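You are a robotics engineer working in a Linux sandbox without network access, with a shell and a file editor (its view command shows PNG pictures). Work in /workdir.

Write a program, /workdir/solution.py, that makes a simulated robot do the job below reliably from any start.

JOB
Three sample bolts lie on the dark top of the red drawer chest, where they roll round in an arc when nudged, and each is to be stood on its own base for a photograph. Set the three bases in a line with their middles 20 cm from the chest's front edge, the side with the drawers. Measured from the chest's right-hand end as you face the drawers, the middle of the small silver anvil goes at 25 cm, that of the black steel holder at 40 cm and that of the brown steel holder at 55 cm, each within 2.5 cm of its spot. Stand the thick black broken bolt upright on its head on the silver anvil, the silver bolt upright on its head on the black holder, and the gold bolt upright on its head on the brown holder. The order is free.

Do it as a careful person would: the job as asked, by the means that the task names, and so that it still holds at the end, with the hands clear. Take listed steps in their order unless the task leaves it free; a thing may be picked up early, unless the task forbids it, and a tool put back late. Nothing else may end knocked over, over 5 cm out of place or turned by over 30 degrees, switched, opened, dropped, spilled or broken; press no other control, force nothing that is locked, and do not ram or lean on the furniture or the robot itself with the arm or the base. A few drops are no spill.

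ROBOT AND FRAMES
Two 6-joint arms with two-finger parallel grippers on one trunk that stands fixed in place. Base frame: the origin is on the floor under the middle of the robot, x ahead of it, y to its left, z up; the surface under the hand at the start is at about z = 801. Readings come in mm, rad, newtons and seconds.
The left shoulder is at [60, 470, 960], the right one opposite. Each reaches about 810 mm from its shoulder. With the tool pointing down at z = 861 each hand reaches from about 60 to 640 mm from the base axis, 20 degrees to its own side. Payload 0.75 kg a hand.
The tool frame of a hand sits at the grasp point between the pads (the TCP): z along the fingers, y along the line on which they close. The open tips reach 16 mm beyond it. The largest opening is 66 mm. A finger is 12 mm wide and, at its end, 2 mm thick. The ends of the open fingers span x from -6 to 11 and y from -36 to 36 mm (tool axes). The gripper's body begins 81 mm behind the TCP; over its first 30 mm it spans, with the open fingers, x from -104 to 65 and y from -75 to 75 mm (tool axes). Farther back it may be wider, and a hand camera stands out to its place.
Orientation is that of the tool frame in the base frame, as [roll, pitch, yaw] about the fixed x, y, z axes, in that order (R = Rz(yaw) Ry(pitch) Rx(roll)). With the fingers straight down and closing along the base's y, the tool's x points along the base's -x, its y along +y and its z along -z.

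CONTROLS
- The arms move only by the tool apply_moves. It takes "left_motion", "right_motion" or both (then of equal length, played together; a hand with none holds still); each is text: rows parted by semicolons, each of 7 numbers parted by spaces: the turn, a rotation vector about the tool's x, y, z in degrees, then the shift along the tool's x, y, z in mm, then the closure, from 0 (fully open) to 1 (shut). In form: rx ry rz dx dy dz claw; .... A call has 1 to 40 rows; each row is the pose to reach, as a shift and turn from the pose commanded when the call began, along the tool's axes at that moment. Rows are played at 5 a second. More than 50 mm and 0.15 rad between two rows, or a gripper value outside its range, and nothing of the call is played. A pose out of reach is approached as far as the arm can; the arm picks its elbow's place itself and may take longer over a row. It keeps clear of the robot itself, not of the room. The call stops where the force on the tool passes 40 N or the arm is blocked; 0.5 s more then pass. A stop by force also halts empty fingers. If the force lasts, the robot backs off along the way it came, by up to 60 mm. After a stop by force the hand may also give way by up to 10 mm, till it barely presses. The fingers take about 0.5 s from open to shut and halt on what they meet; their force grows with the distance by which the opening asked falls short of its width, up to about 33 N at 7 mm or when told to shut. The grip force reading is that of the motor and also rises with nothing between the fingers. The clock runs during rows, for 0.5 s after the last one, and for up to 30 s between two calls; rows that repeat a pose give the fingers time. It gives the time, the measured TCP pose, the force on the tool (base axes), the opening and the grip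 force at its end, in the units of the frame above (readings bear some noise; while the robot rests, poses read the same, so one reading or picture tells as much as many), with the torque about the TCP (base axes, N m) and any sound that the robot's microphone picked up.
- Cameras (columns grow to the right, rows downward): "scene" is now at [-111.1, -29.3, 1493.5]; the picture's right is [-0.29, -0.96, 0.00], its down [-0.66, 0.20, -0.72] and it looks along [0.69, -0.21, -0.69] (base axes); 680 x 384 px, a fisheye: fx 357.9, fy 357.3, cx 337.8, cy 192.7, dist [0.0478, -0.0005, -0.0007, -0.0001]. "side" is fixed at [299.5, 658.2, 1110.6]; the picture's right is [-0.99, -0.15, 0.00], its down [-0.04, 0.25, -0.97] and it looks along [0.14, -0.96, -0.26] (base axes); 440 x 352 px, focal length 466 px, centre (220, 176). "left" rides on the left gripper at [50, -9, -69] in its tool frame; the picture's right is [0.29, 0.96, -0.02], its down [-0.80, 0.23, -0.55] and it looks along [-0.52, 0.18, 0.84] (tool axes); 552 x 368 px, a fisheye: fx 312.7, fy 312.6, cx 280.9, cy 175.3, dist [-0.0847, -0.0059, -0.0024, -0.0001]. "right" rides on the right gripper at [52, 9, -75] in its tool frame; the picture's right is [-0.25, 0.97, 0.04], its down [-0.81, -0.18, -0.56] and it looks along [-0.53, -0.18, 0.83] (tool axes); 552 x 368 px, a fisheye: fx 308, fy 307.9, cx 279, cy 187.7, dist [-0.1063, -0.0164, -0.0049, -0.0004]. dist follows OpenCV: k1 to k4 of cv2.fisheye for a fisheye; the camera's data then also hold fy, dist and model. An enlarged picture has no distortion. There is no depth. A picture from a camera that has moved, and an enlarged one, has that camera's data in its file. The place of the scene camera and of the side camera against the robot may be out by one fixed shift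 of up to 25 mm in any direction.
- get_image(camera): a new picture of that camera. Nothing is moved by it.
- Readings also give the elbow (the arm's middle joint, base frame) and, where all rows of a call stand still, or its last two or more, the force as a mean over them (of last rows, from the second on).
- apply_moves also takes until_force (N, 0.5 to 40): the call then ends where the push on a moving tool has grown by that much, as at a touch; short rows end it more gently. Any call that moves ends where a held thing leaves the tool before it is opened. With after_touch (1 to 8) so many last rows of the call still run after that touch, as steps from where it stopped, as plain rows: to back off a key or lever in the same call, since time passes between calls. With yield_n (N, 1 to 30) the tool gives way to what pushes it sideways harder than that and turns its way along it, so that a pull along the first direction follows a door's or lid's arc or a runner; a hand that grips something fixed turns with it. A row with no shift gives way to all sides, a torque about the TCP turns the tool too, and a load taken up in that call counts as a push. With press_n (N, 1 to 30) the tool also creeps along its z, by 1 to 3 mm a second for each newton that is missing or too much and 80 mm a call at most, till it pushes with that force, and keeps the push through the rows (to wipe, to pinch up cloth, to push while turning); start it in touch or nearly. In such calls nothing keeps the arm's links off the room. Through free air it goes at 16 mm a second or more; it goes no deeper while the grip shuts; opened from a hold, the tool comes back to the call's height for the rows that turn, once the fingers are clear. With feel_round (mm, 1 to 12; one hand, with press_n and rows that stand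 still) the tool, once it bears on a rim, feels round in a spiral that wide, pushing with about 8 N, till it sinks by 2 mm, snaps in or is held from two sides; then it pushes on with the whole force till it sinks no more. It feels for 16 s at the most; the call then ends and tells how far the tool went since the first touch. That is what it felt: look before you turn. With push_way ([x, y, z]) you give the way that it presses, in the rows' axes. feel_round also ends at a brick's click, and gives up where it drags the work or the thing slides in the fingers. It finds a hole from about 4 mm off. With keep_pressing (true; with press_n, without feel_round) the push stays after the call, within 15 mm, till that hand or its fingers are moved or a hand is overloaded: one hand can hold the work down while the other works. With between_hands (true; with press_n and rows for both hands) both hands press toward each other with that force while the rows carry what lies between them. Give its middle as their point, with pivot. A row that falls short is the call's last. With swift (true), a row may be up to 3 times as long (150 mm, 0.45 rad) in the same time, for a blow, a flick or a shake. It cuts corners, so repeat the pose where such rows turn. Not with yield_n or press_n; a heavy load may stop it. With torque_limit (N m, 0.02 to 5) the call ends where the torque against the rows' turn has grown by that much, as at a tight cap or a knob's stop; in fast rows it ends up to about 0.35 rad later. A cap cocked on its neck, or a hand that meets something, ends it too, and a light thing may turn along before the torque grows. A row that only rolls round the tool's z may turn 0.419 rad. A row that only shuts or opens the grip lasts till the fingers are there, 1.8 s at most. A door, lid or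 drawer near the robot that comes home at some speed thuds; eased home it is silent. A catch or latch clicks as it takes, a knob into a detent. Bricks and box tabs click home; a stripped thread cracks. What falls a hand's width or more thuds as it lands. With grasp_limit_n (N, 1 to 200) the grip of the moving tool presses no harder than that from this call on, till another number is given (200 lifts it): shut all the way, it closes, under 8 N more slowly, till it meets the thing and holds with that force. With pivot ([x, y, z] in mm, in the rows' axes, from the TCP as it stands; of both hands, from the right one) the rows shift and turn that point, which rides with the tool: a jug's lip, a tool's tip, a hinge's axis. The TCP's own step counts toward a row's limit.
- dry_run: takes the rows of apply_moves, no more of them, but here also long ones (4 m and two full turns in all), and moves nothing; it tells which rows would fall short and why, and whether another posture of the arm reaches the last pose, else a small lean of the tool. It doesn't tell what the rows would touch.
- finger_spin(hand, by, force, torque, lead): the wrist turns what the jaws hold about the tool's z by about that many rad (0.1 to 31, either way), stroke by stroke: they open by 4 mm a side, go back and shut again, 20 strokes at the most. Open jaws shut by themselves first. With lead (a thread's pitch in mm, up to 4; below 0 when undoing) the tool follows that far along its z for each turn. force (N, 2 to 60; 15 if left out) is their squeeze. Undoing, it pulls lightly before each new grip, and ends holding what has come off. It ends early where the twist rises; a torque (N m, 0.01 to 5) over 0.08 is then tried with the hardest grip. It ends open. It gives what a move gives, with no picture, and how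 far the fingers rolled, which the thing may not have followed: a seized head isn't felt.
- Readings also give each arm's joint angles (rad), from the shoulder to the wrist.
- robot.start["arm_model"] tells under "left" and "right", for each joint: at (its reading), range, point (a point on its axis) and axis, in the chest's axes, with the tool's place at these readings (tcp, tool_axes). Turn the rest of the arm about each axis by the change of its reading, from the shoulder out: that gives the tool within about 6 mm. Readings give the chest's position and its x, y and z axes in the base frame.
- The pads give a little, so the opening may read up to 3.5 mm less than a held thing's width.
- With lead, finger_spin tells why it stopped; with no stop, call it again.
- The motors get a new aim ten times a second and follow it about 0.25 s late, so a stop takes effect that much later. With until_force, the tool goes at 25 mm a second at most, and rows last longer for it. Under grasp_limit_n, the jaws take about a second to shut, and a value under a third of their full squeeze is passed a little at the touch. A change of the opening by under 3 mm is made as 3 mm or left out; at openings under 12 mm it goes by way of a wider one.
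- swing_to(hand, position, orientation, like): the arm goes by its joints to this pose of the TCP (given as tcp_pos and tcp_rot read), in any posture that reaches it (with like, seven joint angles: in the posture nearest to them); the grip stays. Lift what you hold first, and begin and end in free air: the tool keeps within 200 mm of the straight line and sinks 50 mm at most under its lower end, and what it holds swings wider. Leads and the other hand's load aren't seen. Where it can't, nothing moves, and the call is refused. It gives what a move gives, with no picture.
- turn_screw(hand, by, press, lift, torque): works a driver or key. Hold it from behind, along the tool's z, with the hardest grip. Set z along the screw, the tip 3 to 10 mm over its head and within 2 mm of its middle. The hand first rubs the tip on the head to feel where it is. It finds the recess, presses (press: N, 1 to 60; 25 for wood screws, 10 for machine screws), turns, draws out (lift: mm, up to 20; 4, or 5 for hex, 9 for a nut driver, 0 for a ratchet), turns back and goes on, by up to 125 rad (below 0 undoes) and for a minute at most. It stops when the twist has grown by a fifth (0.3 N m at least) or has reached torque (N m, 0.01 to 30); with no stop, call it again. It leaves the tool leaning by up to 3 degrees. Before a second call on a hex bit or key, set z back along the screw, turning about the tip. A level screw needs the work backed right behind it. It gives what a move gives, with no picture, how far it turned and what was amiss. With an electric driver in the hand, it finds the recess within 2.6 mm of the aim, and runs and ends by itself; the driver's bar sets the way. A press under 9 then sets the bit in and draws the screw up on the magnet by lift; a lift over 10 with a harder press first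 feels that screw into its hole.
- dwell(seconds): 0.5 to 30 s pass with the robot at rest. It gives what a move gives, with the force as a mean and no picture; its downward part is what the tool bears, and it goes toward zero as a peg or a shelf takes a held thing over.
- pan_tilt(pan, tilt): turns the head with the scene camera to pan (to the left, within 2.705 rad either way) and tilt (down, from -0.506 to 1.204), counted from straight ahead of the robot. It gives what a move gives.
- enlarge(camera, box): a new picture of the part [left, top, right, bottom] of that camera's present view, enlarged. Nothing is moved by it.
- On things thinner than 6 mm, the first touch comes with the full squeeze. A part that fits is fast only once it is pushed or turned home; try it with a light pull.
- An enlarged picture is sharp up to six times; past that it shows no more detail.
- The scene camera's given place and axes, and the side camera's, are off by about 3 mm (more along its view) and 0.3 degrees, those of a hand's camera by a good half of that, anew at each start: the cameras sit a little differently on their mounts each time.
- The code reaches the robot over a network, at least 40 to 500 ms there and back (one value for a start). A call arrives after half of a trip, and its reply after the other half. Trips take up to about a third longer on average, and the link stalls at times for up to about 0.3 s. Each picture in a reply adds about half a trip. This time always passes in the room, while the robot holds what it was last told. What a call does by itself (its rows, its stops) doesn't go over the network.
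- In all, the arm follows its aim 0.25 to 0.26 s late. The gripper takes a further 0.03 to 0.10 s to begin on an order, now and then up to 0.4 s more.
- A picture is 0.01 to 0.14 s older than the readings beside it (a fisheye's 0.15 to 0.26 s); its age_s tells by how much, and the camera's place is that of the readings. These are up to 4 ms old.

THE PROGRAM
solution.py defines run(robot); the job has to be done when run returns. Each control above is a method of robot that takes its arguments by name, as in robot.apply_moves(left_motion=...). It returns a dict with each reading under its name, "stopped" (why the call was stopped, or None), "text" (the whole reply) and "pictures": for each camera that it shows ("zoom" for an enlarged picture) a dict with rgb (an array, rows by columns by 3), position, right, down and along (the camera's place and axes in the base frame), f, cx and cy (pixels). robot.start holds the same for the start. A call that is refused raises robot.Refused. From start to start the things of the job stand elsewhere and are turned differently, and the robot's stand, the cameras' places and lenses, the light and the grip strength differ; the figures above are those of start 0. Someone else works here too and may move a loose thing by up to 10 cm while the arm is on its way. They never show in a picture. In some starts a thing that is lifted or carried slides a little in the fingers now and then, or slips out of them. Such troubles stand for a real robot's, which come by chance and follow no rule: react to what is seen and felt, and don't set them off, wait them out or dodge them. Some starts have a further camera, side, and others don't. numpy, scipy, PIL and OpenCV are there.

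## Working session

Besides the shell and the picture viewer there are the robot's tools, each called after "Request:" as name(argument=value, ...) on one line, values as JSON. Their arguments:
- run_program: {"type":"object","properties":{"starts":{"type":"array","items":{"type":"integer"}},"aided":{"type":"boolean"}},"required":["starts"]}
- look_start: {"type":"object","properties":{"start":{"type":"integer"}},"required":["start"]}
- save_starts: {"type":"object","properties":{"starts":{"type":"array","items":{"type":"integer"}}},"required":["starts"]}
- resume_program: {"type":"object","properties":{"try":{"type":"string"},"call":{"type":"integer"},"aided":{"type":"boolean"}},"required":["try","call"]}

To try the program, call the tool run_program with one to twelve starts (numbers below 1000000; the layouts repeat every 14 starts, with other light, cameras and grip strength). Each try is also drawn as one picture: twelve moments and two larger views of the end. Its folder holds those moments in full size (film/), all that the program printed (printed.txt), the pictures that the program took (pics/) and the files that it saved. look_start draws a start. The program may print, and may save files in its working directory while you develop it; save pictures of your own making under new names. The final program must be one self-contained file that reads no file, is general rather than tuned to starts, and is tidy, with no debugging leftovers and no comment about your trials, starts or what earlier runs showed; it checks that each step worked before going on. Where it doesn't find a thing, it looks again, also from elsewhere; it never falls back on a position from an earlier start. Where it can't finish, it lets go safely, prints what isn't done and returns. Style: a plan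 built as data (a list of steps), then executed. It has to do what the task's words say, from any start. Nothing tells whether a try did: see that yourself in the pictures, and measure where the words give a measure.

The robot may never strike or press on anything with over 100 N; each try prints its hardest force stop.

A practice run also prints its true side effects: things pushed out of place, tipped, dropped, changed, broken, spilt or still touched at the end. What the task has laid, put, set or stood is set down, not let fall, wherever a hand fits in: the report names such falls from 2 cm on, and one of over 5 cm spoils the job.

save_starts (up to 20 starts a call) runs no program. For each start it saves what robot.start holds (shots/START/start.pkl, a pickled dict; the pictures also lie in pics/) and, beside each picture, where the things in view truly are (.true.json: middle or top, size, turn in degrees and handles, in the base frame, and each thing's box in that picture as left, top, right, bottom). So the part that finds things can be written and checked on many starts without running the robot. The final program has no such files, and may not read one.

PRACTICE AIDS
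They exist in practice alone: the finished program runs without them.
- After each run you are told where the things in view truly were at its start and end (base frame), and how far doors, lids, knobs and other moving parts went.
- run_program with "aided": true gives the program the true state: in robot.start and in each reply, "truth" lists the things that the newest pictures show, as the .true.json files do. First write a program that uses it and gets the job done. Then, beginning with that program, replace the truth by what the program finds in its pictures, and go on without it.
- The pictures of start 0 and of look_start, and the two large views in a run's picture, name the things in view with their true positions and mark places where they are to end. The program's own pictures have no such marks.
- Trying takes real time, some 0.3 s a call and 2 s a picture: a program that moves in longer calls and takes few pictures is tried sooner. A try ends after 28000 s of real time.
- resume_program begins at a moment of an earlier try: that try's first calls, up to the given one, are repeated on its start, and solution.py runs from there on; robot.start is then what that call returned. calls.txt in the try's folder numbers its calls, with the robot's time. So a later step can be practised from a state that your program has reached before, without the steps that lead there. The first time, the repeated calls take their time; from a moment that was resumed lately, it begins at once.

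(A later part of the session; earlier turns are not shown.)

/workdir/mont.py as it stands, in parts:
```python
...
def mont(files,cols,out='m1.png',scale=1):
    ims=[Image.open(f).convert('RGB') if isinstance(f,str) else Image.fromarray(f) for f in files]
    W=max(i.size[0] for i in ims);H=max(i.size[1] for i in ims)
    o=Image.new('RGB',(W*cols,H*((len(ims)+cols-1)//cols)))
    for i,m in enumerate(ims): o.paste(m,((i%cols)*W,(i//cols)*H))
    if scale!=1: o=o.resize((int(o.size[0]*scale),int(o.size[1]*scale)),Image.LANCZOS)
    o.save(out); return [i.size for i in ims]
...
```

View /workdir/m1.png

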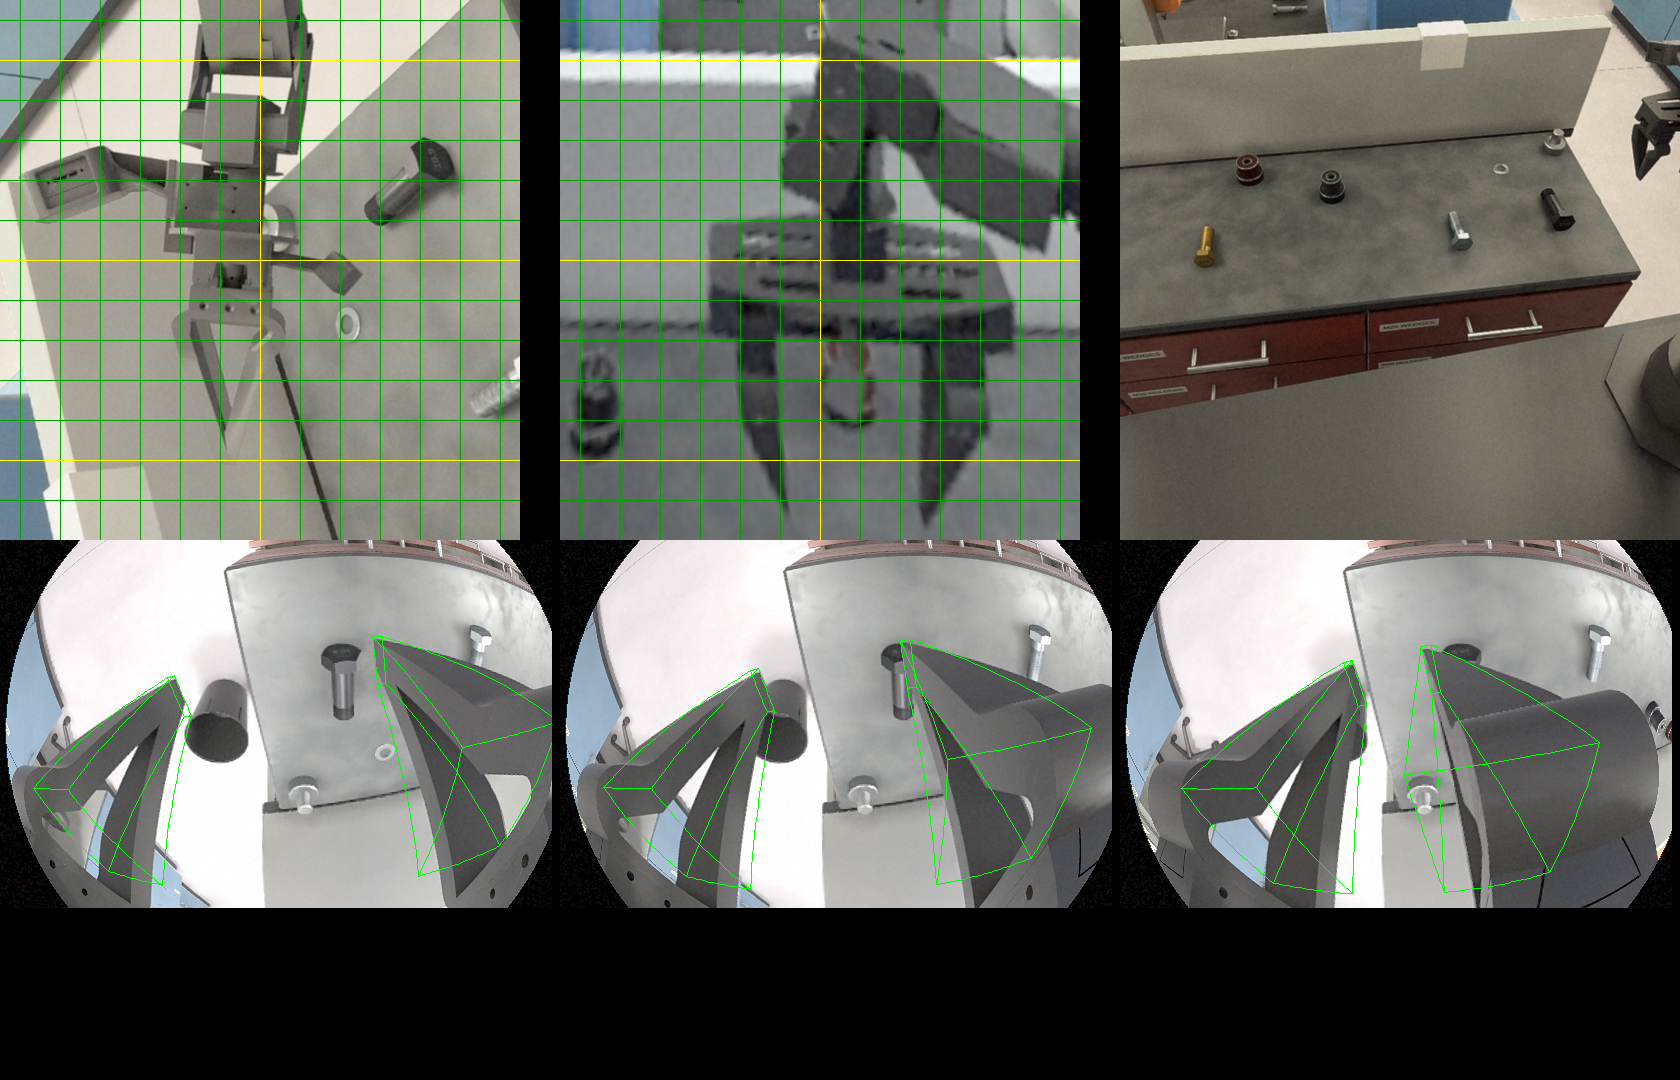

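```bash
cd /workdir && ls && cat src/a_head.py src/b_vision.py
```

```text
dev.py
dump.py
explib.py
handfits.pkl
kin.py
m1.png
m2.png
mont.py
pics
runs
shots
solution.py
src
start0
t1.py
t2.py
t3.py
"""Set three bases in a line on the drawer chest and stand a bolt on its head on each.

Lengths are in mm.  A pose is a 4 x 4 matrix.  A thing's z axis runs from its foot
(a bolt's head) to its top.
"""
import itertools
from collections import namedtuple

import cv2
import numpy as np
from scipy import ndimage
from scipy.spatial.transform import Rotation

UP = np.array([0.0, 0.0, 1.0])


# ---------------------------------------------------------------- geometry

def unit(v):
    return v / (np.linalg.norm(v, axis=-1, keepdims=True) + 1e-12)


def pose(position=(0, 0, 0), axes=np.eye(3)):
    result = np.eye(4)
    result[:3, :3], result[:3, 3] = axes, position
    return result


def inverse(p):
    return pose(-p[:3, :3].T @ p[:3, 3], p[:3, :3].T)


def apply(p, points):
    return np.asarray(points, float) @ p[:3, :3].T + p[:3, 3]


def spin(vector):
    return cv2.Rodrigues(np.asarray(vector, float))[0]


def spin_vector(axes):
    return Rotation.from_matrix(axes).as_rotvec()


def turn(axis, degrees):
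    return spin(np.radians(degrees) * np.eye(3)["xyz".index(axis)])


def turn_between(a, b):
    """The shortest turn that takes direction a to direction b."""
    cross = np.cross(a, b)
    return spin(unit(cross) * np.arctan2(np.linalg.norm(cross), a @ b))


def angle(a, b):
    return np.degrees(np.arccos(np.clip(unit(a) @ unit(b), -1, 1)))


def heading(v):
    return np.degrees(np.arctan2(v[1], v[0]))


def shifted(p, by):
    return pose(p[:3, 3] + by, p[:3, :3])


def turned_about(point, axes):
    return pose(point - axes @ point, axes)


# ---------------------------------------------------------------- shapes

def hidden_by(planes, points, eye):
    """Which points lie behind a convex solid, given as rows [normal, offset]."""
    height = points @ planes[:, :3].T - planes[:, 3] + 0.05
    rate = (eye - points) @ planes[:, :3].T
    cross = -height / np.where(np.abs(rate) < 1e-9, 1e-9, rate)
    enter = np.where(rate < 0, cross, 0).max(axis=1)
    leave = np.where(rate >= 0, cross, 1).min(axis=1)
    return enter < leave


class Shape:
    """A stack of convex turned or six-sided parts, with sample points on its edges.

    A part is (sides, rings).  A ring is (radius, height, weight of its edge, mark),
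    where mark says that the face after the ring is a bright, bare rim.
    """

    def __init__(self, *parts):
        rows, self.solids, self.drums = [], [], []
        for index, (sides, rings) in enumerate(parts):
            rings = np.array(rings, float)
            around = np.arange(sides + 1) * 2 * np.pi / sides
            radial = np.c_[np.cos(around), np.sin(around), 0 * around]
            corners = rings[:, 0, None, None] * radial + rings[:, 1, None, None] * UP
            along = np.diff(corners, axis=1)
            rising = np.diff(corners[:, :-1] + along / 2, axis=0)
            cap = np.tile(UP, (1, sides, 1))
            normals = np.vstack([-cap, unit(np.cross(along[1:], rising)), cap])
            for i, j in itertools.product(range(len(rings)), range(sides)):
                bright = np.zeros(6)
                if rings[i, 3]:
                    bright = np.r_[unit(rising[i, j]), normals[i + 1, j]]
                elif i and rings[i - 1, 3]:
                    bright = np.r_[-unit(rising[i - 1, j]), normals[i, j]]
                edges = [(along[i, j], normals[i, j], rings[i, 2], bright)]
                if i + 1 < len(rings) and rings[i + 1, 1] - rings[i, 1] > 3:
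                    edges.append((corners[i + 1, j] - corners[i, j], normals[i + 1, j - 1],
                                  0.7 * (sides == 6), np.zeros(6)))
                for step, other, weight, mark in edges:
                    count = max(1, round(np.linalg.norm(step) / 1.5))
                    rows += [np.r_[corners[i, j] + step * (k + 0.5) / count, unit(step),
                                   normals[i + 1, j], other, mark, weight, index]
                             for k in range(count)]
            anchors = np.vstack([corners[:1, :-1], corners[:, :-1]])
            planes = np.dstack([normals, (normals * anchors).sum(axis=2)]).reshape(-1, 4)
            self.solids.append(np.unique(planes.round(4), axis=0))
            self.drums.append((rings[:, 0].max(), rings[0, 1], rings[-1, 1]))
        self.samples = np.array(rows)
        self.radius, self.length = self.drums[0][0], self.drums[-1][2]

    def edges(self, eye):
        """Points, tangents, ways to the bright side and weights of the edges in view."""
        s = self.samples
        sight = eye - s[:, :3]
        front_a = (sight * s[:, 6:9]).sum(axis=1) > 0
        front_b = (sight * s[:, 9:12]).sum(axis=1) > 0
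        is_ring = np.abs(s[:, 5]) < 0.1
        weight = np.where((front_a != front_b) & ~is_ring, 1.0, s[:, 18] * (front_a | front_b))
        s, weight = s[weight > 0], weight[weight > 0]
        for index, planes in enumerate(self.solids):
            others = s[:, 19] != index
            weight[others] *= ~hidden_by(planes, s[others, :3], eye)
        s, weight = s[weight > 0], weight[weight > 0]
        rim_seen = (unit(eye - s[:, :3]) * s[:, 15:18]).sum(axis=1) > 0.25
        return s[:, :3], s[:, 3:6], s[:, 12:15] * rim_seen[:, None], weight


def anvil_shape(foot, step, post, height, bevel):
    return Shape((36, [(foot, 0.3, 0.7, 0), (foot, step - bevel, 0.7, 0),
                       (foot - bevel, step, 0.5, 0)]),
                 (24, [(post, step, 0.5, 0), (post, height - bevel, 0.7, 0),
                       (post - bevel, height, 0.7, 0)]))


def holder_shape(foot, step, post, height, bevel, bore):
    return Shape((36, [(foot, 0.3, 1, 0), (foot, step - bevel, 0.6, 1),
                       (foot - bevel, step, 0.6, 0)]),
                 (36, [(post, step, 0, 0), (post, height - bevel, 0.6, 1),
                       (post - bevel, height, 0.6, 0), (bore + bevel, height, 0.6, 1),
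                       (bore, height, 0.3, 0)]))


def bolt_shape(flats, head, shank, length):
    corner = flats / np.sqrt(3)
    return Shape((6, [(corner, 0.05 * head, 1, 0), (corner, 0.97 * head, 1, 0)]),
                 (24, [(shank, head, 0.3, 0), (shank, length - 0.5, 1, 0)]))


SHAPES = {
    "anvil": anvil_shape(20.0, 20.0, 9.0, 45.0, 1.0),
    "black holder": holder_shape(23.0, 18.0, 17.0, 48.0, 1.0, 7.5),
    "brown holder": holder_shape(25.0, 15.0, 20.0, 40.0, 1.0, 7.5),
    "broken bolt": bolt_shape(36.0, 15.0, 12.0, 81.0),
    "silver bolt": bolt_shape(30.0, 12.5, 10.0, 72.5),
    "gold bolt": bolt_shape(30.0, 12.5, 10.0, 72.5),
}


# ---------------------------------------------------------------- pictures

def camera_axes(picture):
    return np.array([picture["right"], picture["down"], picture["along"]], float)


def project(picture, points):
    """The pixels at which a picture shows the given points."""
    local = (np.asarray(points, float) - picture["position"]) @ camera_axes(picture).T
    x, y, z = np.moveaxis(local, -1, 0)
    if "dist" in picture:
        off_axis = np.hypot(x, y) + 1e-9
        theta = np.minimum(np.arctan2(off_axis, z), 1.15)
        gain = theta * np.polyval([*picture["dist"][::-1], 1], theta ** 2) / off_axis
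    else:
        gain = 1 / np.maximum(z, 1e-3)
    return np.stack([picture["cx"] + picture["f"] * gain * x,
                     picture["cy"] + picture.get("fy", picture["f"]) * gain * y], axis=-1)


def sample(image, pixels, border=cv2.BORDER_REPLICATE):
    return cv2.remap(image, pixels.astype(np.float32), None, cv2.INTER_LINEAR, borderMode=border)


def within(image, pixels, margin=0):
    size = np.array(image.shape[1::-1]) - 1
    return ((pixels >= margin) & (pixels <= size - margin)).all(axis=-1)


class View:
    """A picture redrawn as if aimed at a point, at so many pixels a mm there."""

    def __init__(self, picture, centre, reach, density, screens=()):
        self.eye, self.density, self.screens = np.array(picture["position"]), density, screens
        axes = Rotation.from_matrix(camera_axes(picture)).as_matrix()
        self.axes = axes @ turn_between(axes[2], unit(centre - self.eye)).T
        self.f = density * np.linalg.norm(centre - self.eye)
        self.half = int(reach * density)
        grid = np.dstack(np.meshgrid(*[np.arange(2 * self.half + 1.0)] * 2))
        source = project(picture, self.eye + 100 * self.rays(grid))
        shrink = np.linalg.norm(source[self.half, self.half + 1] - source[self.half, self.half])
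        image = picture["rgb"].astype(np.float32)
        image = cv2.GaussianBlur(image, (0, 0), max(0.5, 0.45 * shrink))
        self.rgb = sample(image, source)
        self.valid = ndimage.binary_erosion(within(image, source, 1), iterations=2)
        smooth = cv2.GaussianBlur(self.rgb, (0, 0), 0.8)
        self.gx = cv2.Sobel(smooth, -1, 1, 0, scale=1 / 8) * self.valid[..., None]
        self.gy = cv2.Sobel(smooth, -1, 0, 1, scale=1 / 8) * self.valid[..., None]
        size = np.sqrt((self.gx ** 2 + self.gy ** 2).mean(axis=2))[self.valid]
        self.grain = 0.4 + 2.5 * (np.percentile(size, 35) if size.size else 1)

    def rays(self, pixels):
        flat = (pixels - self.half) / self.f
        return unit(np.concatenate([flat, np.ones_like(flat[..., :1])], axis=-1) @ self.axes)

    def pixels(self, points):
        local = (points - self.eye) @ self.axes.T
        return self.half + self.f * local[..., :2] / np.maximum(local[..., 2:], 1e-3)

    def shows(self, points):
        pixels = self.pixels(points)
        shown = within(self.rgb, pixels)
        column, row = pixels[shown].round().astype(int).T
        shown[shown] = self.valid[row, column]
        for planes in self.screens:
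            shown &= ~hidden_by(planes, points, self.eye)
        return shown

    def outline(self, shape, place, size):
        """A shape's edges here: points, normals, polarity, weights and the share in view."""
        points, tangents, bright, weight = shape.edges(apply(inverse(place), self.eye) / size)
        points = apply(place, size * points)
        pixels = self.pixels(points)
        tangents = self.pixels(points + tangents @ place[:3, :3].T) - pixels
        weight = weight * np.minimum(1, np.linalg.norm(tangents, axis=1) / self.density)
        normals = unit(tangents[:, ::-1] * [1, -1])
        to_bright = self.pixels(points + bright @ place[:3, :3].T) - pixels
        polarity = np.sign((to_bright * normals).sum(axis=1).round(3))
        keep = self.shows(points)
        share = weight[keep].sum() / (weight.sum() + 1e-9)
        return points[keep], normals[keep], polarity[keep], weight[keep], share

    def contrast(self, gx, gy, nx, ny, polarity=0):
        """How steeply the picture changes across an edge, less its change along it."""
        across, along = gx * nx + gy * ny, gy * nx - gx * ny
        steep = np.sqrt((across ** 2).mean(axis=-1))
        steep = np.where(polarity * across.sum(axis=-1) < 0, 0.1 * steep, steep)
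        return np.maximum(steep - 1.5 * np.sqrt((along ** 2).mean(axis=-1)), 0)

    def nearest_edges(self, pixels, normals, polarity, window):
        """For each edge point: how far off the likeliest edge is, and how clear it is."""
        steps = np.arange(-np.ceil(2 * window) - 1, np.ceil(2 * window) + 2)
        lines = pixels[:, None] + normals[:, None] * steps[:, None]
        steep = self.contrast(sample(self.gx, lines), sample(self.gy, lines),
                              normals[:, :1, None], normals[:, 1:, None], polarity[:, None])
        before, here, after = steep[:, :-2], steep[:, 1:-1], steep[:, 2:]
        offset = steps[1:-1] + np.clip(
            0.5 * (after - before) / np.maximum(2 * here - before - after, 1e-6), -0.5, 0.5)
        clear = here ** 2 / (here ** 2 + self.grain ** 2) * (here >= before) * (here > after)
        merit = clear * here ** 0.2 * np.exp(-0.5 * (offset / window) ** 2)
        best = np.arange(len(pixels)), merit.argmax(axis=1)
        return offset[best], clear[best]

    def edge_maps(self, cell):
        """For twelve directions: how clear an edge lies in each square of cell pixels."""
        maps = []
        for direction in np.arange(12) * np.pi / 12:
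            steep = self.contrast(self.gx, self.gy, np.float32(np.cos(direction)),
                                  np.float32(np.sin(direction)))
            clear = (steep ** 2 / (steep ** 2 + self.grain ** 2)).astype(np.float32)
            clear = cv2.dilate(clear, np.ones((cell | 1, cell | 1), np.uint8))
            maps.append(cv2.GaussianBlur(clear, (0, 0), 0.5 * cell)[::cell, ::cell])
        maps = np.array(maps)
        return maps - 0.6 * maps.mean(axis=0)


Fit = namedtuple("Fit", "place size score share")


def refine(view, shape, place, size, freedoms, windows=(3, 2, 2, 1.2, 1.2, 0.7, 0.7, 0.5, 0.5)):
    """Draw a shape's edges onto those of the view.

    Each row of freedoms is a way in which the thing may be off, at its likely size:
    a shift (3), a turn about its middle (3) and a growth about its foot (1).
    """
    spent = np.zeros(len(freedoms))
    for window in (*windows, None):
        points, normals, polarity, weight, share = view.outline(shape, place, size)
        if len(points) < 20:
            return Fit(place, size, 0.0, 0.0)
        pixels = view.pixels(points)
        offset, clear = view.nearest_edges(pixels, normals, polarity,
                                           max(1.0, (window or windows[-1]) * view.density))
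        if window is None:
            near = np.exp(-0.5 * (offset / max(0.8, 0.5 * view.density)) ** 2)
            return Fit(place, size, (weight * clear * near).sum() / weight.sum(), share)
        middle = apply(place, UP * size * shape.length / 2)
        flow = (freedoms[:, None, :3] + np.cross(freedoms[:, None, 3:6], points - middle)
                + freedoms[:, None, 6:] * (points - place[:3, 3]))
        slopes = ((view.pixels(points + 0.01 * flow) - pixels) * normals).sum(axis=2).T * 100
        spread, step = max(0.5, 0.6 * window * view.density), 0 * spent
        for _ in range(3):
            trust = 0.3 * weight * clear / (spread ** 2 + (offset - slopes @ step) ** 2)
            step = np.linalg.solve((slopes.T * trust) @ slopes + np.eye(len(spent)),
                                   (slopes.T * trust) @ offset - spent)
        spent += step
        change = step @ freedoms
        place = shifted(turned_about(middle, spin(change[3:6])) @ place, change[:3])
        size *= 1 + change[6]


def freedoms(shift=(0, 0, 0), degrees=(0, 0, 0), growth=0, axes=np.eye(3)):
    rows = np.diag([*shift, *np.radians(degrees), growth])
    rows[:, :3], rows[:, 3:6] = rows[:, :3] @ axes.T, rows[:, 3:6] @ axes.T
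    return rows[np.abs(rows).sum(axis=1) > 0]


def slide(view, maps, cell, shape, place, size, reach, count=2):
    """Slide a shape's outline over the view: the best (merit, ray through its middle)."""
    points, normals, _, weight, _ = view.outline(shape, place, size)
    if len(points) < 20:
        return []
    span = int(reach * view.density / cell)
    cells = (view.pixels(points) / cell).round().astype(int)
    bins = (np.arctan2(normals[:, 1], normals[:, 0]) * 12 / np.pi).round().astype(int) % 12
    padded = np.pad(maps, ((0, 0), (span, span + 2), (span, span + 2)))
    merit = np.zeros((2 * span + 1, 2 * span + 1), np.float32)
    for (column, row), direction, share in zip(cells, bins, (weight / weight.sum()).tolist()):
        merit += share * padded[direction, row:row + 2 * span + 1, column:column + 2 * span + 1]
    peaks = np.argwhere(merit == cv2.dilate(merit, np.ones((5, 5), np.uint8)))
    peaks = peaks[np.argsort(-merit[tuple(peaks.T)])[:count]]
    middle = view.pixels(apply(place, UP * size * shape.length / 2))
    return [(merit[tuple(p)], view.rays(middle + cell * (p[::-1] - span))) for p in peaks]
```

```bash
cd /workdir && cat dev.py t1.py t2.py t3.py kin.py explib.py mont.py
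```

```text
import glob,pickle,sys,time
exec(''.join(open(f).read() for f in sorted(glob.glob('/workdir/src/*.py'))))
from mont import mont
from explib import named
np.set_printoptions(precision=2,suppress=True,linewidth=200)
NM={'anvil':'anvil','black':'black holder','brown':'brown holder','broken':'broken bolt','silver':'silver bolt','gold':'gold bolt'}
def draw(view,items,out=400,text=''):
    k=out/view.rgb.shape[0]
    im=cv2.resize(np.clip(view.rgb*1.2,0,255).astype(np.uint8),(out,out),interpolation=cv2.INTER_CUBIC)
    for shape,place,size,col in items:
        P=view.outline(shape,place,size)[0]
        for u in (view.pixels(P)+0.5)*k-0.5: cv2.circle(im,tuple(int(a) for a in (u*16).round()),10,col,-1,cv2.LINE_AA,4)
    cv2.putText(im,text,(3,14),0,0.45,(255,255,0),1,cv2.LINE_AA)
    return im
def truepose(n,t,z):
    c=np.array(t['centre'],float); sh=SHAPES[NM[n]]
    if 'bolt' in NM[n]:
        R=turn('z',t['yaw']+90)@turn('y',95)@turn('z',30)
        return pose(c-R[:,2]*sh.length/2,R),1.0
    return pose([c[0],c[1],z]),(t['size'][0]+t['size'][2])/(2*sh.radius+sh.length)
from dev import *
ims=[]
for s in (0,1,3):
    L=pickle.load(open(f'runs/003_start{s}/log.pkl','rb')); T=named(L[4][2]['truth']); z=T['top']['top'][2]
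    for i,n in enumerate(NM):
        p=L[8+i][2]['pictures']['zoom']; sh=SHAPES[NM[n]]; P,size=truepose(n,T[n],z); mid=apply(P,UP*size*sh.length/2)
        t0=time.time()
        v=View(p,mid,90,2.2); maps=v.edge_maps(3)
        m,ray=slide(v,maps,3,sh,P,size,40)[0]
        P1=shifted(P,v.eye+ray*(mid[2]-v.eye[2])/ray[2]-mid)
        f=refine(v,sh,P1,size,freedoms((10,10,0),(0,0,10*('bolt' in NM[n])),0.05))
        print(s,n,'%.2f'%m,'score %.2f'%f.score,'size %.3f'%(f.size/size),apply(f.place,UP*f.size*sh.length/2)-mid,'%.2f'%(time.time()-t0),'grain %.2f'%v.grain)
        v=View(p,apply(f.place,UP*f.size*sh.length/2),45 if 'bolt' in NM[n] else 35,5)
        if s!=1: ims.append(draw(v,[(sh,f.place,f.size,(0,255,0))],380))
mont(ims,4)
from dev import *
def locate(p,sh,P,size,reach=30,deg=5,screens=()):
    mid=apply(P,UP*size*sh.length/2)
    v=View(p,mid,sh.length/2+15+reach,2.0,screens); maps=v.edge_maps(3)
    d=np.linalg.norm(mid-v.eye); ray0=unit(mid-v.eye); c=[]
    for k in (0.9,0.95,1,1.05,1.1):
      for roll in (-4,0,4):
        Q=shifted(turned_about(mid,spin(ray0*np.radians(roll)))@P,ray0*d*(k-1))
        for m,ray in slide(v,maps,3,sh,Q,size,reach,1):
            c.append((m,turned_about(v.eye,turn_between(ray0,ray))@Q))
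    c.sort(key=lambda a:-a[0])
    fs=[refine(v,sh,Q,size,freedoms((8,8,8),(deg,deg,deg))) for m,Q in c[:4]]
    if not fs: return Fit(P,size,0,0)
    f=max(fs,key=lambda f:f.score)
    v=View(p,apply(f.place,UP*size*sh.length/2),sh.length/2+15,3.0,screens)
    return refine(v,sh,f.place,size,freedoms((8,8,8),(deg,deg,deg)),(1,0.7,0.7,0.5,0.5,0.4))
if __name__=='__main__':
  ims=[];out=[]
  for s in (0,1,3):
    L=pickle.load(open(f'runs/003_start{s}/log.pkl','rb')); T=named(L[4][2]['truth']); z=T['top']['top'][2]
    for n,h,idx in (('broken','right',(16,19,22)),('silver','right',(27,30,33)),('anvil','right',(38,41,44,47)),('gold','left',(69,72,75)),('brown','left',(80,83,87,90))):
      for i in idx:
        p=list(L[i][2]['pictures'].values())[0]; sh=SHAPES[NM[n]]; P,size=truepose(n,T[n],z)
        f=locate(p,sh,P,size)
        E=P@inverse(f.place)   # true = E @ read
        tcp=np.array(L[i][3][h+'_tcp_pos']); Rt=Rotation.from_euler('xyz',L[i][3][h+'_tcp_rot']).as_matrix()
        w=np.degrees(spin_vector(E[:3,:3]))
        print(s,n,i,'score %.2f share %.2f'%(f.score,f.share),'rot',w,'intool',Rt.T@w,'tcp',apply(E,tcp)-tcp,'obj',P[:3,3]-f.place[:3,3])
        out.append((n,p,f.place,size))
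        v=View(p,apply(f.place,UP*f.size*sh.length/2),55 if 'bolt' in NM[n] else 38,4)
        if s==0: ims.append(draw(v,[(sh,f.place,f.size,(0,255,0))],300))
  mont(ims,5); pickle.dump(out,open('handfits.pkl','wb'))
from dev import *
L=pickle.load(open('runs/004_start4/log.pkl','rb'))
print([(i,n,k.get('camera')) for i,(n,k,r,l) in enumerate(L) if i>14])
def toolpose(l,h): return pose(l[h+'_tcp_pos'],Rotation.from_euler('xyz',l[h+'_tcp_rot']).as_matrix())
ims=[]
i=17; p=L[i][2]['pictures']['zoom']; Tm=toolpose(L[i][3],'right')
def plane(p,Tm,a,b,off,rng):
    g=np.dstack(np.meshgrid(np.arange(-130,130,0.5),np.arange(-230,40,0.5)))
    X=np.zeros(g.shape[:2]+(3,))+off; X[...,a]+=g[...,0]; X[...,b]+=g[...,1]
    im=sample(p['rgb'],project(p,apply(Tm,X))); im=(255*(im/255.)**0.6).astype(np.uint8)
    for v in range(-120,130,20): cv2.line(im,((v+130)*2,0),((v+130)*2,540),(255,255,0) if v==0 else (0,160,0),1)
    for v in range(-220,40,20): cv2.line(im,(0,(v+230)*2),(520,(v+230)*2),(255,255,0) if v%100==0 else (0,160,0),1)
    return im
ims.append(plane(p,Tm,0,2,0,0))
L0=pickle.load(open('runs/003_start0/log.pkl','rb'))
ims.append(plane(L0[0][2]['pictures']['scene'],toolpose(L0[0][2],'left'),1,2,0,0))
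ims.append(L[5][2]['pictures']['zoom']['rgb'][100:640,100:660])
for j,(n,k,r,l) in enumerate(L):
    if n=='get_image' and k['camera']=='right':
        p=r['pictures']['right']; im=(255*(p['rgb']/255.)**0.6).astype(np.uint8); Tm=toolpose(l,'right'); w=l['right_width']/2
        for sg in(-1,1):
            tip=np.array([[-6,w,16],[11,w,16],[11,w+3,16],[-6,w+3,16]])*[1,sg,1]; root=np.array([[-20,w,-45],[20,w,-45],[20,w+25,-45],[-20,w+25,-45]])*[1,sg,1]
            for a in range(4):
                for A,B in((tip[a],tip[a-1]),(tip[a],root[a]),(root[a],root[a-1])):
                    cv2.polylines(im,[project(p,apply(Tm,np.linspace(A,B,20))).round().astype(np.int32)],False,(0,255,0),1)
        ims.append(im)
mont(ims,3)
import numpy as np
from scipy.spatial.transform import Rotation as Rot
class Kin:
    def __init__(s,start,h):
        m=start['arm_model'][h]; use=[i for i,a in enumerate(m['axis']) if any(a)]
        s.use=use; o=np.array(start['chest position'])
        s.q0=np.array(m['at'])[use]; s.P=np.array(m['point'])[use]+o; A=np.array(m['axis'])[use]; s.A=A/np.linalg.norm(A,axis=1)[:,None]
        s.p=np.array(m['tcp'])+o; s.R=Rot.from_matrix(np.array(m['tool_axes']).T).as_matrix(); s.lim=np.array(m['range'])[use]
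    def fk(s,q,full=False):
        R=np.eye(3);t=np.zeros(3);P=[];A=[]
        Rs=Rot.from_rotvec(s.A*(q-s.q0)[:,None]).as_matrix()
        for i in range(6):
            P.append(R@s.P[i]+t);A.append(R@s.A[i])
            t=t+R@(s.P[i]-Rs[i]@s.P[i]);R=R@Rs[i]
        p=R@s.p+t;R=R@s.R
        if full:
            P=np.array(P);A=np.array(A)
            return p,R,np.vstack([np.cross(A,p-P).T,A.T]),P,A
        return p,R
    def ik(s,p,R,q):
        q=np.array(q,float)
        for i in range(60):
            a,B,J,_,_=s.fk(q,True)
            e=np.r_[p-a,200*Rot.from_matrix(R@B.T).as_rotvec()];J[3:]*=200
            if np.abs(e).max()<0.01:break
            d=np.linalg.solve(J.T@J+1*np.eye(6),J.T@e);q+=d/max(1,np.abs(d).max()/0.3)
        return q
import numpy as np, pickle, time
from scipy.spatial.transform import Rotation as Rot, Slerp
LOG=[]
def project(p,X):
    X=np.asarray(X,float)-p['position']
    x,y,z=X@p['right'],X@p['down'],X@p['along']
    if 'dist' in p:
        r=np.hypot(x,y)+1e-9; th=np.arctan2(r,z); k=p['dist']
        s=th*(1+k[0]*th**2+k[1]*th**4+k[2]*th**6+k[3]*th**8)/r
    else: s=1/z
    return np.stack([p['cx']+p['f']*x*s,p['cy']+p.get('fy',p['f'])*y*s],-1)
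def tool(yaw,elev,roll=0):
    return (Rot.from_euler('z',yaw,degrees=True)*Rot.from_euler('y',90+elev,degrees=True)*Rot.from_euler('z',roll,degrees=True)).as_matrix()
class X:
    def __init__(s,robot):
        s.robot=robot; s.cmd={}; s.claw={'left':0,'right':0}; s.last=robot.start
        LOG.append(('start',{},robot.start,robot.start))
    def call(s,name,**k):
        try: r=getattr(s.robot,name)(**k)
        except s.robot.Refused as e:
            print('REFUSED',name,k,e); return None
        if 't' in r: s.last=r
        LOG.append((name,k,r,{a:b for a,b in s.last.items() if a!='pictures'}))
        if r['stopped']: print('STOPPED',name,r['stopped'])
        return r
    def pose(s,h): return np.array(s.last[h+'_tcp_pos']),Rot.from_euler('xyz',s.last[h+'_tcp_rot']).as_matrix()
    def rep(s,h,tag):
        p,R=s.pose(h); c,C=s.cmd[h]
        print(tag,h,'t',s.last['t'],'cmd',c.round(1),'err',(p-c).round(1),Rot.from_matrix(R@C.T).as_rotvec(degrees=True).round(2),'F',s.last[h+'_ft_force'],'w',s.last[h+'_width'],s.last[h+'_finger_force'])
    def swing(s,h,p,R):
        r=s.call('swing_to',hand=h,position=[float(a) for a in p],orientation=[float(a) for a in Rot.from_matrix(R).as_euler('xyz')])
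        if r: s.cmd[h]=(np.array(p,float),R); s.rep(h,'swing')
    def move(s,h,p,R=None,claw=None,step=25,hold=0,**k):
        p0,R0=s.cmd[h]; R=R0 if R is None else R; p=np.array(p,float)
        if claw is not None: s.claw[h]=claw
        d=R0.T@(p-p0); w=Rot.from_matrix(R0.T@R).as_rotvec()
        n=int(max(1,np.ceil(np.linalg.norm(d)/step),np.ceil(np.linalg.norm(w)/0.1)))
        rows=[list(np.degrees(w)*i/n)+list(d*i/n)+[s.claw[h]] for i in list(range(1,n+1))+[n]*hold]
        r=s.call('apply_moves',**{h+'_motion':';'.join(' '.join('%.4f'%a for a in r) for r in rows)},**k)
        s.cmd[h]=(p,R); s.rep(h,'move'); return r
    def pic(s,c): return s.call('get_image',camera=c)['pictures'][c]
    def zoom(s,c,box): 
        r=s.call('enlarge',camera=c,box=[int(round(b)) for b in box]); return r and r['pictures']['zoom']
    def save(s): pickle.dump(LOG,open('log.pkl','wb'))
def named(truth):
    o={}
    for t in truth:
        n=t['name']
        if n=='threaded bolt holder': o['black' if t['size'][2]>t['size'][0] else 'brown']=t
        elif n=='small spare anvil': o['anvil']=t
        elif n=='broken bolt': o['broken']=t
        elif n=='m-twenty hex bolt' and t['centre'][0]<750: o['gold' if t['centre'][1]>-30 else 'silver']=t
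        elif n=='m-sixteen washer': o['washer']=t
        elif n=='fixture chest top': o['top']=t
    return o
import sys
from PIL import Image
def mont(files,cols,out='m1.png',scale=1):
    ims=[Image.open(f).convert('RGB') if isinstance(f,str) else Image.fromarray(f) for f in files]
    W=max(i.size[0] for i in ims);H=max(i.size[1] for i in ims)
    o=Image.new('RGB',(W*cols,H*((len(ims)+cols-1)//cols)))
    for i,m in enumerate(ims): o.paste(m,((i%cols)*W,(i//cols)*H))
    if scale!=1: o=o.resize((int(o.size[0]*scale),int(o.size[1]*scale)),Image.LANCZOS)
    o.save(out); return [i.size for i in ims]
if __name__=='__main__':
    print(mont(sys.argv[3:],int(sys.argv[1]),scale=float(sys.argv[2])))
```

View /workdir/start0/pics/000_scene.png

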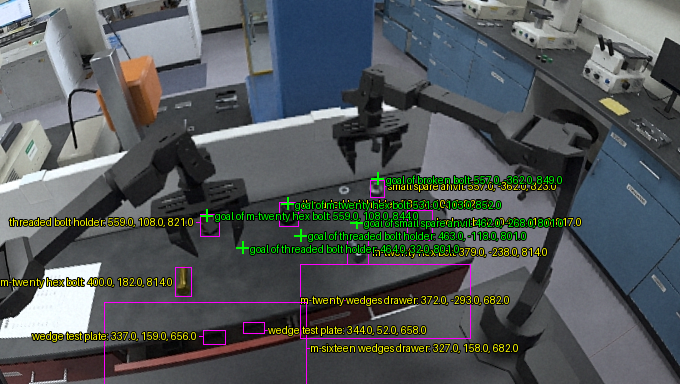

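```bash
cd /workdir && cat solution.py | tail -50; cat > t4.py <<'E'
from dev import *
ims=[]
for s in (2,4,5,6,7,8,9,10,11,12,13,17):
    L=pickle.load(open(f'runs/004_start{s}/log.pkl','rb'))
    ims.append(L[4][2]['pictures']['scene']['rgb'])
mont(ims,3)
E
python t4.py
```

```text
        print(tag,h,'t',s.last['t'],'cmd',c.round(1),'err',(p-c).round(1),Rot.from_matrix(R@C.T).as_rotvec(degrees=True).round(2),'F',s.last[h+'_ft_force'],'w',s.last[h+'_width'],s.last[h+'_finger_force'])
    def swing(s,h,p,R):
        r=s.call('swing_to',hand=h,position=[float(a) for a in p],orientation=[float(a) for a in Rot.from_matrix(R).as_euler('xyz')])
        if r: s.cmd[h]=(np.array(p,float),R); s.rep(h,'swing')
    def move(s,h,p,R=None,claw=None,step=25,hold=0,**k):
        p0,R0=s.cmd[h]; R=R0 if R is None else R; p=np.array(p,float)
        if claw is not None: s.claw[h]=claw
        d=R0.T@(p-p0); w=Rot.from_matrix(R0.T@R).as_rotvec()
        n=int(max(1,np.ceil(np.linalg.norm(d)/step),np.ceil(np.linalg.norm(w)/0.1)))
        rows=[list(np.degrees(w)*i/n)+list(d*i/n)+[s.claw[h]] for i in list(range(1,n+1))+[n]*hold]
        r=s.call('apply_moves',**{h+'_motion':';'.join(' '.join('%.4f'%a for a in r) for r in rows)},**k)
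        s.cmd[h]=(p,R); s.rep(h,'move'); return r
    def pic(s,c): return s.call('get_image',camera=c)['pictures'][c]
    def zoom(s,c,box): 
        r=s.call('enlarge',camera=c,box=[int(round(b)) for b in box]); return r and r['pictures']['zoom']
    def save(s): pickle.dump(LOG,open('log.pkl','wb'))
def named(truth):
    o={}
    for t in truth:
        n=t['name']
        if n=='threaded bolt holder': o['black' if t['size'][2]>t['size'][0] else 'brown']=t
        elif n=='small spare anvil': o['anvil']=t
        elif n=='broken bolt': o['broken']=t
        elif n=='m-twenty hex bolt' and t['centre'][0]<750: o['gold' if t['centre'][1]>-30 else 'silver']=t
        elif n=='m-sixteen washer': o['washer']=t
        elif n=='fixture chest top': o['top']=t
    return o
def run(robot):
    x=X(robot); x.rep=lambda *a:0
    x.swing('left',[300,470,1020],tool(0,90)); x.swing('right',[300,-500,1020],tool(0,90))
    x.call('pan_tilt',pan=-0.2,tilt=0.85)
    r=x.call('get_image',camera='scene'); sc=r['pictures']['scene']; T=named(r['truth'])
    x.zoom('scene',[130,150,550,250])
    x.zoom('scene',[130,110,350,310]); x.zoom('scene',[320,90,540,290])
    for n in('anvil','black','brown','broken','silver','gold','washer'):
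        if n in T:
            u=project(sc,T[n]['centre']); x.zoom('scene',[u[0]-50,u[1]-50,u[0]+50,u[1]+50])
    if abs(robot.start['left_tcp_pos'][0]-353.2)<0.3:
        al=np.array([250,-250,1150])-sc['position']; yaw=np.degrees(np.arctan2(al[1],al[0])); el=np.degrees(np.arcsin(-al[2]/np.linalg.norm(al)))
        V=tool(yaw,el)
        for R in (V@Rot.from_euler('y',-90,degrees=True).as_matrix(),V@Rot.from_euler('x',-90,degrees=True).as_matrix()):
            x.swing('right',np.array([300,-280,1110])+80*R[:,2],R)
            u=project(sc,[300,-280,1110]); x.zoom('scene',[u[0]-100,u[1]-5,u[0]+100,u[1]+5])
        x.swing('right',[300,-500,1020],tool(0,90))
        for c in (0,0.3,0.66):
            x.move('right',[300,-500,1020],claw=c,hold=2); print(c,x.last['right_width']); x.pic('right')
        for b in ([50,0,500,2],[50,-100,500,100],[200,0,300,10],[100,0,450,20]):
            p=x.zoom('right',b)
            if p: print(b,np.round([-p['cx']/p['f'],-p['cy']/p['f'],(552-p['cx'])/p['f'],(552-p['cy'])/p['f']],3))
    x.save()
```

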